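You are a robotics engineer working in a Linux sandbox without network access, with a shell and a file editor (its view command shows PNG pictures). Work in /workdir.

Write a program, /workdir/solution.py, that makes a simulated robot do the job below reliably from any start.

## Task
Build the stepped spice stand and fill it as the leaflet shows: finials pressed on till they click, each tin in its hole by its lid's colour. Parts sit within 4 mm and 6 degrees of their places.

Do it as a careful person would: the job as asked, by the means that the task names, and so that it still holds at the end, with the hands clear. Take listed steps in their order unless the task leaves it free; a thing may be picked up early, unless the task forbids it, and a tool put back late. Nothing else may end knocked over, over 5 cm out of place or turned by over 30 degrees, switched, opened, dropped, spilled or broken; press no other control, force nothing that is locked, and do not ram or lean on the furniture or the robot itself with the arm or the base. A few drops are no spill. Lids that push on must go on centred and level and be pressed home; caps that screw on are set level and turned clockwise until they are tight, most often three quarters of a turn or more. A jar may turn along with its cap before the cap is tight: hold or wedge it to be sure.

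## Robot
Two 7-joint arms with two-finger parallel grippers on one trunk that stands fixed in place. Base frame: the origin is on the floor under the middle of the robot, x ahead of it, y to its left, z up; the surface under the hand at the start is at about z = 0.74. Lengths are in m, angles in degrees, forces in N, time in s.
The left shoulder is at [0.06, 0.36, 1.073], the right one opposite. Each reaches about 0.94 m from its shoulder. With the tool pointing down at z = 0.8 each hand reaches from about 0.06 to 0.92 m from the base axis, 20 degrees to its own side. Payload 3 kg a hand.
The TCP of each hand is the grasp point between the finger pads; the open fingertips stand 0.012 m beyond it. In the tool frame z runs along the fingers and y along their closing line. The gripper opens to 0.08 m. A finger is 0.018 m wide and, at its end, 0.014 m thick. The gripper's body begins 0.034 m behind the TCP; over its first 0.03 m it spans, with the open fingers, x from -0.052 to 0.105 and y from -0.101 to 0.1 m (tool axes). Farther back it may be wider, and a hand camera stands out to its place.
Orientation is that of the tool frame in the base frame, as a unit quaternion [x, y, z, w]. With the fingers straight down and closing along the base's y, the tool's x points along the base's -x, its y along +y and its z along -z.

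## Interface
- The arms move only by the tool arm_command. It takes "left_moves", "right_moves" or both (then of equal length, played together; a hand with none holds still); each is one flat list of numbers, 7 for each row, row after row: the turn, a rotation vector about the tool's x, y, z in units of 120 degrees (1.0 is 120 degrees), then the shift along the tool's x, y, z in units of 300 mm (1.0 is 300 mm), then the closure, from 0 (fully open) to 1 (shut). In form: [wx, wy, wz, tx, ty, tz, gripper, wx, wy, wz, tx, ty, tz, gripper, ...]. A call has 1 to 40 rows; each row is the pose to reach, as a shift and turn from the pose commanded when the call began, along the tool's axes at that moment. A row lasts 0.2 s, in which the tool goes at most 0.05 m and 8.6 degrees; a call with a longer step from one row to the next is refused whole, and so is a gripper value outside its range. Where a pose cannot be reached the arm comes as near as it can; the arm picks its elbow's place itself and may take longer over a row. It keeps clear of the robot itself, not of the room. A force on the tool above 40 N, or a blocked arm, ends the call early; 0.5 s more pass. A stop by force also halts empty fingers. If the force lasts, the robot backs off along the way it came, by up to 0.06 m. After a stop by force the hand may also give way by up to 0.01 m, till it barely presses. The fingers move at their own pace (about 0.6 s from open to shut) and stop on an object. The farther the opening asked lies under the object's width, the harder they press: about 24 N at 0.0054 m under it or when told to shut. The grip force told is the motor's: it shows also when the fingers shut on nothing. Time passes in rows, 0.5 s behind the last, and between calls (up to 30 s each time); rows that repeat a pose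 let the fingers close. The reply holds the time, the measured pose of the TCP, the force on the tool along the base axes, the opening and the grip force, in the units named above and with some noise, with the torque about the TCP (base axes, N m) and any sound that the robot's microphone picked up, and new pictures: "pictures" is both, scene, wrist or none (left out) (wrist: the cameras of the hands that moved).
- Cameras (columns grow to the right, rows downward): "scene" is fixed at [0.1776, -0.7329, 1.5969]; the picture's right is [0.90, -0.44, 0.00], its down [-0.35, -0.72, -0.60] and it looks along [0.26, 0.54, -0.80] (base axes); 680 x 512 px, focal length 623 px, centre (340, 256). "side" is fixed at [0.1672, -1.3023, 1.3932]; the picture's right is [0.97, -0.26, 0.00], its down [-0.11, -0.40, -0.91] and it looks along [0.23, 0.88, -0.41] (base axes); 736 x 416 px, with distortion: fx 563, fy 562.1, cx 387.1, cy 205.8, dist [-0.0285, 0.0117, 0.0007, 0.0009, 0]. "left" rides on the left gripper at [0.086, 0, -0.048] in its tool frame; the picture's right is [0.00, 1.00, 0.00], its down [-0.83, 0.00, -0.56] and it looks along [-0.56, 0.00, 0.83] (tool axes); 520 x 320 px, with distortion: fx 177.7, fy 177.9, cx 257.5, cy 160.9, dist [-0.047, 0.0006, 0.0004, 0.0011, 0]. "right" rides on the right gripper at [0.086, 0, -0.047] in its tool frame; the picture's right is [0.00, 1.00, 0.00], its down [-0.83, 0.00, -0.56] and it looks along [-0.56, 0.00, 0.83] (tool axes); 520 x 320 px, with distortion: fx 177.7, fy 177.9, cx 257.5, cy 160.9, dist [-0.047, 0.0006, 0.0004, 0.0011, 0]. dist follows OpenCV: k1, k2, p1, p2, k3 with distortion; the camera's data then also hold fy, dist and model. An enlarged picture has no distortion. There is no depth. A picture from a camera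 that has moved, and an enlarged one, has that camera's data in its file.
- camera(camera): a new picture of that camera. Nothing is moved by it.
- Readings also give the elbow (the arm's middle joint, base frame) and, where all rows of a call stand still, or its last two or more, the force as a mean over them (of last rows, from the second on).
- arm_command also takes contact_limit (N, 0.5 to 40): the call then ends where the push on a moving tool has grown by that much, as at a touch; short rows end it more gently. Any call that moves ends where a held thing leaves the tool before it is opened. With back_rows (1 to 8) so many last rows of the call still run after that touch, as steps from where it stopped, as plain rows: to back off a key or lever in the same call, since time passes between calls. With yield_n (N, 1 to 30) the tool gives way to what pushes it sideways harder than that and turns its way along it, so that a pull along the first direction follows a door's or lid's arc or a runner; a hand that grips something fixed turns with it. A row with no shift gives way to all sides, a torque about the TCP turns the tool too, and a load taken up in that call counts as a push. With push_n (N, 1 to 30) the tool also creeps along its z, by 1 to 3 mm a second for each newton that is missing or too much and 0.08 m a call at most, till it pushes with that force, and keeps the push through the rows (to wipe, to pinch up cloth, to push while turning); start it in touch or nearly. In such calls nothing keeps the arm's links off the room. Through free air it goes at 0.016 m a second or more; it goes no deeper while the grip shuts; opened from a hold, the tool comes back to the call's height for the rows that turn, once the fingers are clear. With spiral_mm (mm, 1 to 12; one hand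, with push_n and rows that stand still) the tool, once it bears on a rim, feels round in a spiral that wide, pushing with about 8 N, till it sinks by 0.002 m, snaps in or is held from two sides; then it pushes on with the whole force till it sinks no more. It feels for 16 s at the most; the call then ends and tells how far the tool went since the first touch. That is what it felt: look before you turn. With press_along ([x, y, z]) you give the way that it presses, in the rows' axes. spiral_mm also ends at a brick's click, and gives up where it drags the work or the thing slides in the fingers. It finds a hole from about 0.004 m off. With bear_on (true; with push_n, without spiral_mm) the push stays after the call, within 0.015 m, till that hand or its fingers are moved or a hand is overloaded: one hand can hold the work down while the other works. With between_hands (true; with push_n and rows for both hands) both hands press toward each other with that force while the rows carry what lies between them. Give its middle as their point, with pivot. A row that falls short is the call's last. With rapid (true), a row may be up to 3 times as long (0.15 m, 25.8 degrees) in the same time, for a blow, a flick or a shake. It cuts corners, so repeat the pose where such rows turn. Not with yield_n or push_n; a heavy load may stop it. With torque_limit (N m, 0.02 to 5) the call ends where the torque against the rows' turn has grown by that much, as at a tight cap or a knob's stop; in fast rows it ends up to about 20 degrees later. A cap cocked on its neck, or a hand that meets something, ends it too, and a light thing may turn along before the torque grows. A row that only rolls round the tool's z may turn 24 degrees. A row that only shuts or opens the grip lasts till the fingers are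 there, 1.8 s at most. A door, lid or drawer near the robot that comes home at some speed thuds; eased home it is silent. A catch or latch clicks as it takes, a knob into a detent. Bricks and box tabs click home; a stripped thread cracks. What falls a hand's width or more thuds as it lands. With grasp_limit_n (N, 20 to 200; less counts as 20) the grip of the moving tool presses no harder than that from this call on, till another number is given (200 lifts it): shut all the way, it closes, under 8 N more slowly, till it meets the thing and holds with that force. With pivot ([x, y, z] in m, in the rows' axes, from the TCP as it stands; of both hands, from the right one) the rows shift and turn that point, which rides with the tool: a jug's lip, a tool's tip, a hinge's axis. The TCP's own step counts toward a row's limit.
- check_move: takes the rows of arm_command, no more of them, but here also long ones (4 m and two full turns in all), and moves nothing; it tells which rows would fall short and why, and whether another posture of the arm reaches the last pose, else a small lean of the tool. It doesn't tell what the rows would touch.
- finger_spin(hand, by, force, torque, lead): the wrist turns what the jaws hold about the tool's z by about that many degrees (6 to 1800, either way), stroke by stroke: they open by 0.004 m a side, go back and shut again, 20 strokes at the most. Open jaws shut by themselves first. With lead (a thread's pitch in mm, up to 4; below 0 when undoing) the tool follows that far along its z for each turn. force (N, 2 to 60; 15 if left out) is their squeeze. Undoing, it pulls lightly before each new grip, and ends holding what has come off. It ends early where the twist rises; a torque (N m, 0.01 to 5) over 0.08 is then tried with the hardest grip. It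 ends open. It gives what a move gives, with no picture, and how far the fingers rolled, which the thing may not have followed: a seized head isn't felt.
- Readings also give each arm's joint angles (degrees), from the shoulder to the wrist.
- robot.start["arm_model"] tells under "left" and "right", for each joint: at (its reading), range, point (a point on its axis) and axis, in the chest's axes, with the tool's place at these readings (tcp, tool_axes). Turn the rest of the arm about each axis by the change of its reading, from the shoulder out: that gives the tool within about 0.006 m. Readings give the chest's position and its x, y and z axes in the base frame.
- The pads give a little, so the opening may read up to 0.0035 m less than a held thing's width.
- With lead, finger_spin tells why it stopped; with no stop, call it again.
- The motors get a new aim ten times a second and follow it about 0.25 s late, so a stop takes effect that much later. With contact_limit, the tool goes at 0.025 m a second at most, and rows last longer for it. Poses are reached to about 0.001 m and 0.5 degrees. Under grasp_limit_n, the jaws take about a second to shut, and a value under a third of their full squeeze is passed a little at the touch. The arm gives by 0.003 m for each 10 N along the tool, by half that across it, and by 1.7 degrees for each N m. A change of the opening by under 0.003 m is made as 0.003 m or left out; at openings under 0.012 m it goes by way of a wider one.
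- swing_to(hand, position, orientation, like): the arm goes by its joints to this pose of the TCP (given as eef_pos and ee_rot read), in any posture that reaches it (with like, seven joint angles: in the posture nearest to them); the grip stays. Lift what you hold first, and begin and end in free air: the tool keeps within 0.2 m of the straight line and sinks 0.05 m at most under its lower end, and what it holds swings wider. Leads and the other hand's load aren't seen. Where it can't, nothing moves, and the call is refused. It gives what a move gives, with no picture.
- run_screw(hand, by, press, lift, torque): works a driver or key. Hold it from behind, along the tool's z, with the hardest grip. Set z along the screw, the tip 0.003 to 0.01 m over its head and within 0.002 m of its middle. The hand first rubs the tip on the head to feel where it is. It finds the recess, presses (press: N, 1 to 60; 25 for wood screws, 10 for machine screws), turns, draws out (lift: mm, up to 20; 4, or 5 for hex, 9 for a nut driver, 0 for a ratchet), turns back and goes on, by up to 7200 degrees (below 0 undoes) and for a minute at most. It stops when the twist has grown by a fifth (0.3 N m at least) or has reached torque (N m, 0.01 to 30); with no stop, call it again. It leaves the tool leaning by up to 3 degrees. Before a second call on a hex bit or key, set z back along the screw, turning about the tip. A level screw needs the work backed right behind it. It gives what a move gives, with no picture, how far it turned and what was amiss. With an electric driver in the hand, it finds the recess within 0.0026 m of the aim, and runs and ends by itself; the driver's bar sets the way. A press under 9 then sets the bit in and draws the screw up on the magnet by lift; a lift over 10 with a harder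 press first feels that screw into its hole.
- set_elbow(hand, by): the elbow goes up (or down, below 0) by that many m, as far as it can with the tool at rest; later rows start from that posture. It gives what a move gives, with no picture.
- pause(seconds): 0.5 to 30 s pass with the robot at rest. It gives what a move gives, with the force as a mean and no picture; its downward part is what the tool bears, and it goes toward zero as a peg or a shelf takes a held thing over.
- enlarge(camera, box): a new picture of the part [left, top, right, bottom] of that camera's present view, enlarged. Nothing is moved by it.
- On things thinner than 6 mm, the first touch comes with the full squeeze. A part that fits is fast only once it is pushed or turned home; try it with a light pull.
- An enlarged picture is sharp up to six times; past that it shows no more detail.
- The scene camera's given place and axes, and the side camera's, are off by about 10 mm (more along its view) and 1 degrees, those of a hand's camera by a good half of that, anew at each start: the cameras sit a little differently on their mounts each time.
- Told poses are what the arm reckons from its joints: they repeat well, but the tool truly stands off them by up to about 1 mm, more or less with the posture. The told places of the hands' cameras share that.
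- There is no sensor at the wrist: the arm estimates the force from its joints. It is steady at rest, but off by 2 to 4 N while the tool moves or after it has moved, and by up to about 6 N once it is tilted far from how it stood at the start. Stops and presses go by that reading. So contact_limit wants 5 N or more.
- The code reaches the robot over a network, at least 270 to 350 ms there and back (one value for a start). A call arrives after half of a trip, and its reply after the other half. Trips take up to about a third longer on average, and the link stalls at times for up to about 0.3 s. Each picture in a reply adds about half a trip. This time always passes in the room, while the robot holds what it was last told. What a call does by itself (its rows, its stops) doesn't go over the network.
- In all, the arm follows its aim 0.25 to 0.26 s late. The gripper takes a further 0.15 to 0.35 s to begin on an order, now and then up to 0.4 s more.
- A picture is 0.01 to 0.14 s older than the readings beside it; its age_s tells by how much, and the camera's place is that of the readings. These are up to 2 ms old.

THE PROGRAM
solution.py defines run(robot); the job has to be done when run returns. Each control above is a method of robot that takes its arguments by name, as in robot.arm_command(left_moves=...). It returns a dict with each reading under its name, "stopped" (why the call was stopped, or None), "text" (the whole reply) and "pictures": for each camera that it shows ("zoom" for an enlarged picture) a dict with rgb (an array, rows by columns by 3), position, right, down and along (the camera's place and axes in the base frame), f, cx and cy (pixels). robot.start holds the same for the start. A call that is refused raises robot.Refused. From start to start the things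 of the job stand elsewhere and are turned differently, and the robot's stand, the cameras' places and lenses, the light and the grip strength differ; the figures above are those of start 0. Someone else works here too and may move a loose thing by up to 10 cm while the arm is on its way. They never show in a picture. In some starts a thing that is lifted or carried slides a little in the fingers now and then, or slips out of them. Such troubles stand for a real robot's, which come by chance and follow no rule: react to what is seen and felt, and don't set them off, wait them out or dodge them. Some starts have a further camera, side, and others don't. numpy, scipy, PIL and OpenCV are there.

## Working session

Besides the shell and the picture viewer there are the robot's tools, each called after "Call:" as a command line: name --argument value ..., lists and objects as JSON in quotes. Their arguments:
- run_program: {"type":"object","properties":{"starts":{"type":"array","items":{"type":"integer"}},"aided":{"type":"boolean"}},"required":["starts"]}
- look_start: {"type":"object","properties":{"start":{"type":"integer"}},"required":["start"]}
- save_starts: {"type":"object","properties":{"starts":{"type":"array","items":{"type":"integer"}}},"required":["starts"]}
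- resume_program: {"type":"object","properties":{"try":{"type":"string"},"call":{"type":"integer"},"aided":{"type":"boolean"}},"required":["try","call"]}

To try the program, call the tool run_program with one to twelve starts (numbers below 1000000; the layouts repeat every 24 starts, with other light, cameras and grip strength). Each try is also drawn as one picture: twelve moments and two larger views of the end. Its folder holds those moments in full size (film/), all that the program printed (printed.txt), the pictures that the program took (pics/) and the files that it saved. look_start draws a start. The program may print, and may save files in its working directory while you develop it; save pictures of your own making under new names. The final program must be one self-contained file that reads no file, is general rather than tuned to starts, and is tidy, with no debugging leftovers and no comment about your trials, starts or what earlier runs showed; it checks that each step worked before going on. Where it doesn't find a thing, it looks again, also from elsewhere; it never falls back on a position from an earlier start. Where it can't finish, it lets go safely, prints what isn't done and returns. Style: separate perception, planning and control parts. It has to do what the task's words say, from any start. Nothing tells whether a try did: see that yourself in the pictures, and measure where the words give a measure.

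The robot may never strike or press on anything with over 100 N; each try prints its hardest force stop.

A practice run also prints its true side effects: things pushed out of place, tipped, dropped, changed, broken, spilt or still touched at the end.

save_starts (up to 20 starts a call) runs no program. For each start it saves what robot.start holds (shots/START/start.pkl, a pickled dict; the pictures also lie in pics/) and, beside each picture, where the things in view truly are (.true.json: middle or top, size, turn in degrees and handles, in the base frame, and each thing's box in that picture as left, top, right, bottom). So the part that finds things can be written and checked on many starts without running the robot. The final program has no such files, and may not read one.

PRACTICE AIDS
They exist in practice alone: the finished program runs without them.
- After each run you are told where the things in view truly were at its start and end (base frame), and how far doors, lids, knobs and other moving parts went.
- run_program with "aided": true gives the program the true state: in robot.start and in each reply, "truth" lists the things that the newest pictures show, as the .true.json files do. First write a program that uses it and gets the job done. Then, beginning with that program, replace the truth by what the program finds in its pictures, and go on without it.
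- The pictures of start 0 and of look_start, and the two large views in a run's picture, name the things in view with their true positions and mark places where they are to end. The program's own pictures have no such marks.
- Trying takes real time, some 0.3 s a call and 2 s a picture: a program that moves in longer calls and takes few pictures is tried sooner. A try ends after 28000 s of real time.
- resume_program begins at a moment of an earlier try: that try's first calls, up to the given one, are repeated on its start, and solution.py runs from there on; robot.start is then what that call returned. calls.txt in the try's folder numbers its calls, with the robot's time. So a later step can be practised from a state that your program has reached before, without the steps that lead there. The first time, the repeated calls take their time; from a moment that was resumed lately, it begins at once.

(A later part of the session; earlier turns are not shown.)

View /tmp/a.png

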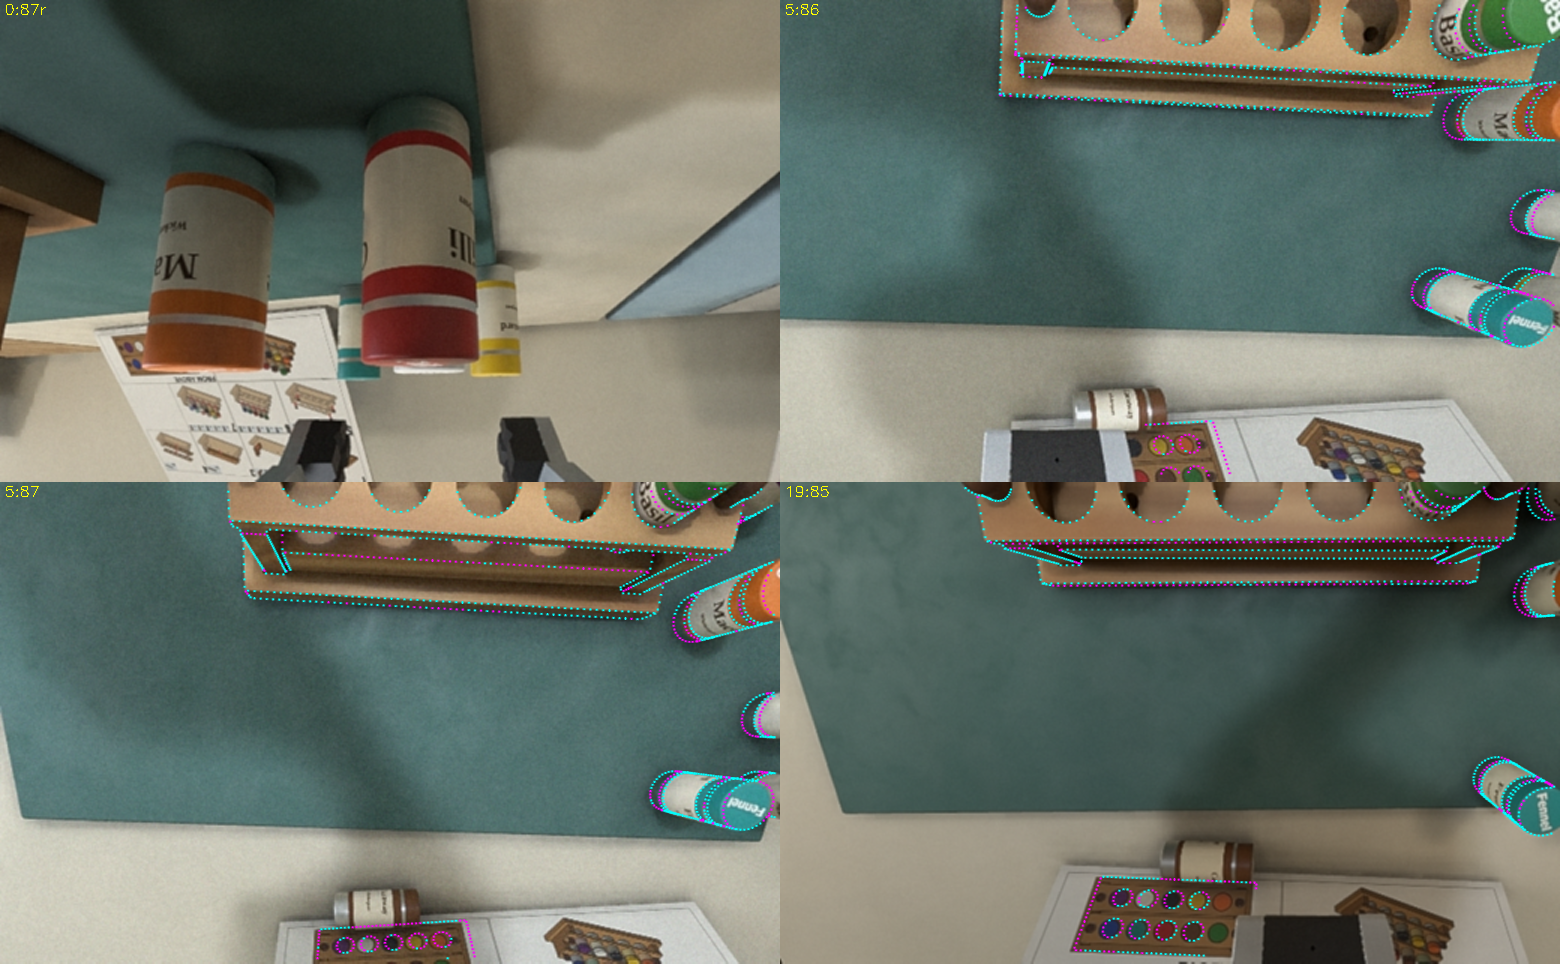

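```bash
cd /workdir && wc -l dev/src/*.py && cat dev/src/00_geometry.py dev/src/10_models.py
```

```text
  101 dev/src/00_geometry.py
  252 dev/src/10_models.py
  206 dev/src/20_vision.py
  334 dev/src/30_search.py
  264 dev/src/40_planning.py
  137 dev/src/50_control.py
  387 dev/src/60_job.py
 1681 total
"""Build the stepped spice stand and fill it as its leaflet shows.

The file has six parts: geometry, models of the things, perception, planning, control and the job.
Poses are 4 x 4 matrices in the base frame; lengths are in metres and angles in degrees.
"""
from dataclasses import dataclass, field
from functools import cache, cached_property
from itertools import product

import cv2
import numpy as np
from scipy.optimize import linear_sum_assignment
from scipy.spatial.transform import Rotation

# ======================================================================================
# Geometry
# ======================================================================================

MM = 0.001
UP = np.array([0.0, 0.0, 1.0])


def frame(position=(0, 0, 0), rotation=None):
    pose = np.eye(4)
    pose[:3, 3] = position
    if rotation is not None:
        pose[:3, :3] = rotation
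    return pose


def shift(x=0.0, y=0.0, z=0.0):
    return frame((x, y, z))


def turn(x=0.0, y=0.0, z=0.0):
    """The pose that turns by the rotation vector (x, y, z)."""
    return frame(rotation=Rotation.from_rotvec([x, y, z], degrees=True).as_matrix())


def inverse(pose):
    return frame(-pose[:3, :3].T @ pose[:3, 3], pose[:3, :3].T)


def transform(pose, points):
    return np.asarray(points) @ pose[:3, :3].T + pose[:3, 3]


def place_of(pose):
    return pose[:3, 3]


def turn_vector(pose):
    return Rotation.from_matrix(pose[:3, :3]).as_rotvec(degrees=True)


def norm(vectors):
    return np.linalg.norm(vectors, axis=-1)


def unit(vectors):
    return vectors / np.maximum(norm(vectors), 1e-12)[..., None]


def wrap(angle, period=360.0):
    return (angle + period / 2) % period - period / 2


def bearing(vector):
    return float(np.degrees(np.arctan2(vector[1], vector[0])))


def angle_between(a, b):
    return float(np.degrees(np.arccos(np.clip(unit(a) @ unit(b), -1, 1))))


def swing(a, b):
    """The least turn that takes direction a to direction b."""
    return turn(*unit(np.cross(a, b)) * angle_between(a, b))


def lean_of(pose):
    return angle_between(pose[:3, 2], UP)


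def heading_of(pose):
    """The turn about the vertical that remains once the pose is set level."""
    return bearing((swing(pose[:3, 2], UP) @ pose)[:3, 0])


def pose_gap(a, b):
    """Distance and angle between two poses."""
    return norm(place_of(a) - place_of(b)), norm(turn_vector(inverse(a) @ b))


FINGERS_DOWN = turn(y=180)


def tool_pose(position, heading, tilt=0.0):
    """Fingers down, the hand's camera looking towards `heading`; `tilt` raises the camera's side."""
    return frame(position) @ turn(z=heading) @ turn(y=tilt) @ FINGERS_DOWN


# ======================================================================================
# Models of the things (their figures in millimetres)
# ======================================================================================

def spaced(low, high, step):
    """The middles of equal pieces of a span, none longer than `step`."""
    count = max(1, int(np.ceil((high - low) / step)))
    return low + (np.arange(count) + 0.5) * (high - low) / count


def outline(x0, x1, y0, y1, z):
    corners = [(x0, y0, z), (x1, y0, z), (x1, y1, z), (x0, y1, z)]
    return list(zip(corners, corners[1:] + corners[:1]))


def box_edges(x0, x1, y0, y1, z0, z1):
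    uprights = [((x, y, z0), (x, y, z1)) for x in (x0, x1) for y in (y0, y1)]
    return outline(x0, x1, y0, y1, z0) + outline(x0, x1, y0, y1, z1) + uprights


class Shape:
    """A rigid thing: the solids that it fills and the edges that a camera sees on it.

    boxes: (x0, x1, y0, y1, z0, z1); rods and bores: upright (x, y, radius, z0, z1);
    balls: (z, radius); lines: pairs of points; rings: level circles (x, y, z, radius).
    `period` is the turn about z after which it looks the same, 0 for a round thing.
    `skin` names its colour, which it has all over or within the box `patch`.
    """

    def __init__(self, name, skin, period, boxes=(), rods=(), balls=(), bores=(), lines=(), rings=(), step=4.0,
                 patch=(-999, 999) * 3):
        self.name, self.skin, self.period, self.step = name, skin, period, step * MM
        self.boxes, self.rods, self.balls, self.bores, self.lines, self.rings, self.patch = (
            np.array(items, float) * MM for items in (boxes, rods, balls, bores, lines, rings, patch))
        ends = [(b[0::2], b[1::2]) for b in self.boxes]
        ends += [((x - r, y - r, z0), (x + r, y + r, z1)) for x, y, r, z0, z1 in self.rods]
        ends += [((-r, -r, z - r), (r, r, z + r)) for z, r in self.balls]
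        self.low, self.high = np.min(ends, axis=(0, 1)), np.max(ends, axis=(0, 1))
        self.middle = (self.low + self.high) / 2
        self.radius = norm(self.high - self.low) / 2
        self.corners = np.array(list(product(*zip(self.low, self.high))))
        self.box_corners = np.array([corner for low, high in ends for corner in product(*zip(low, high))])

    @cached_property
    def creases(self):
        """Points and directions along the edges that don't depend on the viewpoint."""
        points, ways = [np.empty((0, 3))], [np.empty((0, 3))]
        for a, b in self.lines:
            along = spaced(0, norm(b - a), self.step)[:, None]
            points.append(a + along * unit(b - a))
            ways.append(np.tile(unit(b - a), (len(along), 1)))
        for x, y, z, r in self.rings:
            t = spaced(0, 2 * np.pi, min(self.step / r, 0.5))
            points.append(np.c_[x + r * np.cos(t), y + r * np.sin(t), np.full(len(t), z)])
            ways.append(np.c_[-np.sin(t), np.cos(t), 0 * t])
        return np.vstack(points), np.vstack(ways)

    def contour(self, eye):
        """Points and directions along all edges and outlines as seen from `eye`, hidden or not."""
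        points, ways = [self.creases[0]], [self.creases[1]]
        for x, y, r, z0, z1 in self.rods:
            offset = eye[:2] - (x, y)
            if norm(offset) > 1.5 * r:
                z = spaced(z0, z1, min(self.step, 2.5 * MM))
                for t in np.radians(bearing(offset)) + np.arccos(r / norm(offset)) * np.array([1, -1]):
                    points.append(np.c_[0 * z + x + r * np.cos(t), 0 * z + y + r * np.sin(t), z])
                    ways.append(np.tile(UP, (len(z), 1)))
        for z, r in self.balls:
            sight = eye - z * UP
            near = min(r / norm(sight), 0.9)
            a = unit(np.cross(sight, [0.3, 0.9, 0.1]))
            b = np.cross(unit(sight), a)
            t = spaced(0, 2 * np.pi, self.step / r)[:, None]
            rim = z * UP + r * near * unit(sight) + r * np.sqrt(1 - near ** 2) * (np.cos(t) * a + np.sin(t) * b)
            free = ~self.hides(rim, 2 * rim - eye, 0.3 * MM)
            points.append(rim[free])
            ways.append((np.cos(t) * b - np.sin(t) * a)[free])
        return np.vstack(points), np.vstack(ways)

    @cached_property
    def surface(self):
        """Points spread over the outside."""
        step, points = 1.5 * self.step, []
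        for box in self.boxes:
            spans = [spaced(box[2 * i], box[2 * i + 1], step) for i in range(3)]
            for i in range(3):
                points += product(*spans[:i], box[2 * i:2 * i + 2], *spans[i + 1:])
        for x, y, r, z0, z1 in self.rods:
            circle = [(np.cos(t), np.sin(t)) for t in spaced(0, 2 * np.pi, min(step / r, 1.0))]
            points += [(x + r * c, y + r * s, z) for c, s in circle for z in spaced(z0, z1, step)]
            points += [(x + k * r * c, y + k * r * s, z) for c, s in circle for k in (0.4, 0.8) for z in (z0, z1)]
        for z, r in self.balls:
            points += list(z * UP + r * unit(np.array(list(product(spaced(-1, 1, 0.5), repeat=3)))))
        points = np.array(points)
        return points[np.abs(self.distance(points)) < 0.2 * MM]

    @cached_property
    def bulk(self):
        """Points over the outside and, at half height, inside."""
        core = np.vstack([self.surface[::4] * (1, 1, 0) + self.middle * UP, self.middle])
        return np.vstack([self.surface, core[self.distance(core) < -3 * MM]])

    @cached_property
    def skin_points(self):
        points = self.surface[((self.surface >= self.patch[0::2]) & (self.surface <= self.patch[1::2])).all(axis=1)]
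        return np.random.default_rng(0).permutation(points)[:300]

    def distance(self, points):
        """Signed distance of points from the solid, below zero inside."""
        def outside(excess):
            return norm(np.maximum(excess, 0)) + np.minimum(excess.max(axis=1), 0)

        def from_rod(x, y, r, z0, z1):
            return outside(np.c_[norm(points[:, :2] - (x, y)) - r, np.maximum(z0 - points[:, 2], points[:, 2] - z1)])

        gaps = [outside(np.maximum(box[0::2] - points, points - box[1::2])) for box in self.boxes]
        gaps += [from_rod(*rod) for rod in self.rods]
        gaps += [norm(points - z * UP) - r for z, r in self.balls]
        return np.max([np.min(gaps, axis=0)] + [-from_rod(*bore) for bore in self.bores], axis=0)

    def hides(self, points, eye, shrink):
        """Which points lie behind the solid, taken `shrink` smaller all round, as seen from `eye`."""
        rays = eye - points + 1e-12
        hidden = np.zeros(len(points), bool)

        def crosses(enter, leave):
            return (enter < leave) & (leave > 0) & (enter < 1)

        def through_round(offset, ray, r):
            a, b = (ray * ray).sum(axis=1), (offset * ray).sum(axis=1)
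            root = np.sqrt(np.maximum(b * b - a * ((offset * offset).sum(axis=1) - r * r), 0))
            return (-b - root) / a, (-b + root) / a

        for box in self.boxes:
            t0, t1 = (box[0::2] + shrink - points) / rays, (box[1::2] - shrink - points) / rays
            hidden |= crosses(np.minimum(t0, t1).max(axis=1), np.maximum(t0, t1).min(axis=1))
        for x, y, r, z0, z1 in self.rods:
            enter, leave = through_round(points[:, :2] - (x, y), rays[:, :2], r - shrink)
            t0, t1 = (z0 + shrink - points[:, 2]) / rays[:, 2], (z1 - shrink - points[:, 2]) / rays[:, 2]
            hidden |= crosses(np.maximum(enter, np.minimum(t0, t1)), np.minimum(leave, np.maximum(t0, t1)))
        for z, r in self.balls:
            hidden |= crosses(*through_round(points - z * UP, rays, r - shrink))
        return hidden


# The stand's frame: origin under the plinth's middle, x towards the high step, y along the rails.
PLINTH_TOP, SLOT_FLOOR, SLOT_Y, ROW_X, RISER_PIN_Y, RISER_PIN = 20, 8, 137, 31, 76.5, 14
LOW_STEP, HIGH_STEP, SIDE_PIN, RISER_HEIGHT, RAIL_HEIGHT, TIN_HEIGHT = 42, 77, 18, 35, 9, 80
HOLE_YS = (102, 51, 0, -51, -102)
FINIAL_BALL, FINIAL_HEIGHT, TIN_RADIUS = 14, 23.5, 18.3
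TABLE_Z, MAT_Z, FINGERTIPS = 0.740, 0.752, 0.012

PLINTH = Shape(
    "plinth", "wood", 360,
    boxes=[(-75, 75, -160, 160, 0, PLINTH_TOP)],
    rods=[(ROW_X, y, 4, PLINTH_TOP, PLINTH_TOP + RISER_PIN) for y in (-RISER_PIN_Y, RISER_PIN_Y)],
    lines=box_edges(-75, 75, -160, 160, 0, PLINTH_TOP)
    + [line for y in (-SLOT_Y, SLOT_Y) for line in outline(-62.8, 62.8, y - 8.8, y + 8.8, PLINTH_TOP)],
    rings=[(ROW_X, y, PLINTH_TOP + RISER_PIN - 0.3, 3.8) for y in (-RISER_PIN_Y, RISER_PIN_Y)], step=5)

SIDE = Shape(
    "stepped side", "wood", 360,
    boxes=[(-62, 62, -8, 8, 0, LOW_STEP), (0, 62, -8, 8, 0, HIGH_STEP)],
    rods=[(-ROW_X, 0, 4, LOW_STEP, LOW_STEP + SIDE_PIN), (ROW_X, 0, 4, HIGH_STEP, HIGH_STEP + SIDE_PIN)],
    lines=outline(-61.8, 61.8, -8, 8, 0) + outline(-61.8, 0, -8, 8, LOW_STEP) + outline(0, 61.8, -8, 8, HIGH_STEP)
    + [((x, y, z0), (x, y, z1)) for y in (-8, 8)
       for x, z0, z1 in ((-61.8, 0, LOW_STEP), (0, LOW_STEP, HIGH_STEP), (61.8, 0, HIGH_STEP))],
    rings=[(-ROW_X, 0, LOW_STEP + SIDE_PIN - 0.4, 3.9), (ROW_X, 0, HIGH_STEP + SIDE_PIN - 0.4, 3.9)], step=3)

RISER = Shape(
    "riser block", "wood", 180,
    boxes=[(-28, 28, -126, 126, 0, RISER_HEIGHT)],
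    bores=[(0, y, 4.6, -20, 60) for y in (-RISER_PIN_Y, RISER_PIN_Y)],
    lines=box_edges(-28, 28, -126, 126, 0, RISER_HEIGHT),
    rings=[(0, y, z, 4.6) for y in (-RISER_PIN_Y, RISER_PIN_Y) for z in (0, RISER_HEIGHT)])

RAIL_HOLES = [(y, 19) for y in HOLE_YS] + [(-SLOT_Y, 4.55), (SLOT_Y, 4.55)]
RAIL = Shape(
    "holed rail", "wood", 180,
    boxes=[(-28, 28, -149, 149, 0, RAIL_HEIGHT)],
    bores=[(0, y, r, -30, 40) for y, r in RAIL_HOLES],
    lines=box_edges(-28, 28, -149, 149, 0, RAIL_HEIGHT),
    rings=[(0, y, z, r) for y, r in RAIL_HOLES for z in (0, RAIL_HEIGHT)])

FINIAL = Shape(
    "finial", "dark wood", 0,
    rods=[(0, 0, 8.7, 0, 10)], balls=[(FINIAL_BALL, 9.5)], rings=[(0, 0, 0, 8.7)], step=1.5,
    patch=(-10, 10, -10, 10, 19, 30))

TIN = Shape(
    "tin", "label", 0,
    rods=[(0, 0, 18.2, 0, TIN_HEIGHT)],
    rings=[(0, 0, 0.2, 17.95), (0, 0, 79.8, 18.05)] + [(0, 0, z, TIN_RADIUS) for z in (12.6, 17.5, 54.5, 62.6, 65.7)],
    step=3, patch=(-20, 20, -20, 20, 19, 53))

# The leaflet's frame lies in the middle of its picture of the stand from above, which is drawn to this scale.
DRAWN = 0.457
LEAFLET = Shape(
    "leaflet", "wood", 360,
    boxes=[(-48, 249, -109, 311, -7, 0)],
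    lines=outline(*DRAWN * np.array([-75, 75, -160, 160]), 0),
    rings=[(DRAWN * x, DRAWN * y, 0, DRAWN * TIN_RADIUS) for x in (-ROW_X, ROW_X) for y in HOLE_YS],
    step=4, patch=(-32, 32, -71, 71, -1, 1))


@dataclass(eq=False)
class Thing:
    shape: Shape
    pose: np.ndarray
    colour: str = ""

    @property
    def name(self):
        return f"{self.colour} {self.shape.name}".strip()

    @property
    def middle(self):
        return transform(self.pose, self.shape.middle)

    @property
    def corners(self):
        return transform(self.pose, self.shape.corners)

    @property
    def surface(self):
        return transform(self.pose, self.shape.surface)

    def distance(self, points):
        return self.shape.distance(transform(inverse(self.pose), points))

    def hides(self, points, eye, shrink):
        back = inverse(self.pose)
        return self.shape.hides(transform(back, points), transform(back, eye), shrink)


@cache
def gripper_shape(opening_mm, whole):
    """The hand in its tool frame: body and fingers and, if `whole`, also plug, camera and wrist."""
    boxes = [(-22, 22, -103, 103, -45, -34), (-31, 31, -104, 104, -125, -45)]
    if whole:
        boxes += [(-55, -30, -17, 17, -100, -40), (68, 110, -16, 16, -82, -36), (30, 70, -8, 8, -105, -70),
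                  (-48, 48, -48, 48, -230, -105)]
    for x, inner, outer, z0, z1 in ((9, 0, 15, -6, 12), (10, 0, 20, -12, -6), (12, 8, 27, -34, -12)):
        a, b = opening_mm / 2 + inner, opening_mm / 2 + outer
        boxes += [(-x, x, a, b, z0, z1), (-x, x, -b, -a, z0, z1)]
    return Shape("gripper", "", 360, boxes=boxes)


def gripper(pose, opening, whole=True):
    return Thing(gripper_shape(round(opening / MM), whole), pose)
```

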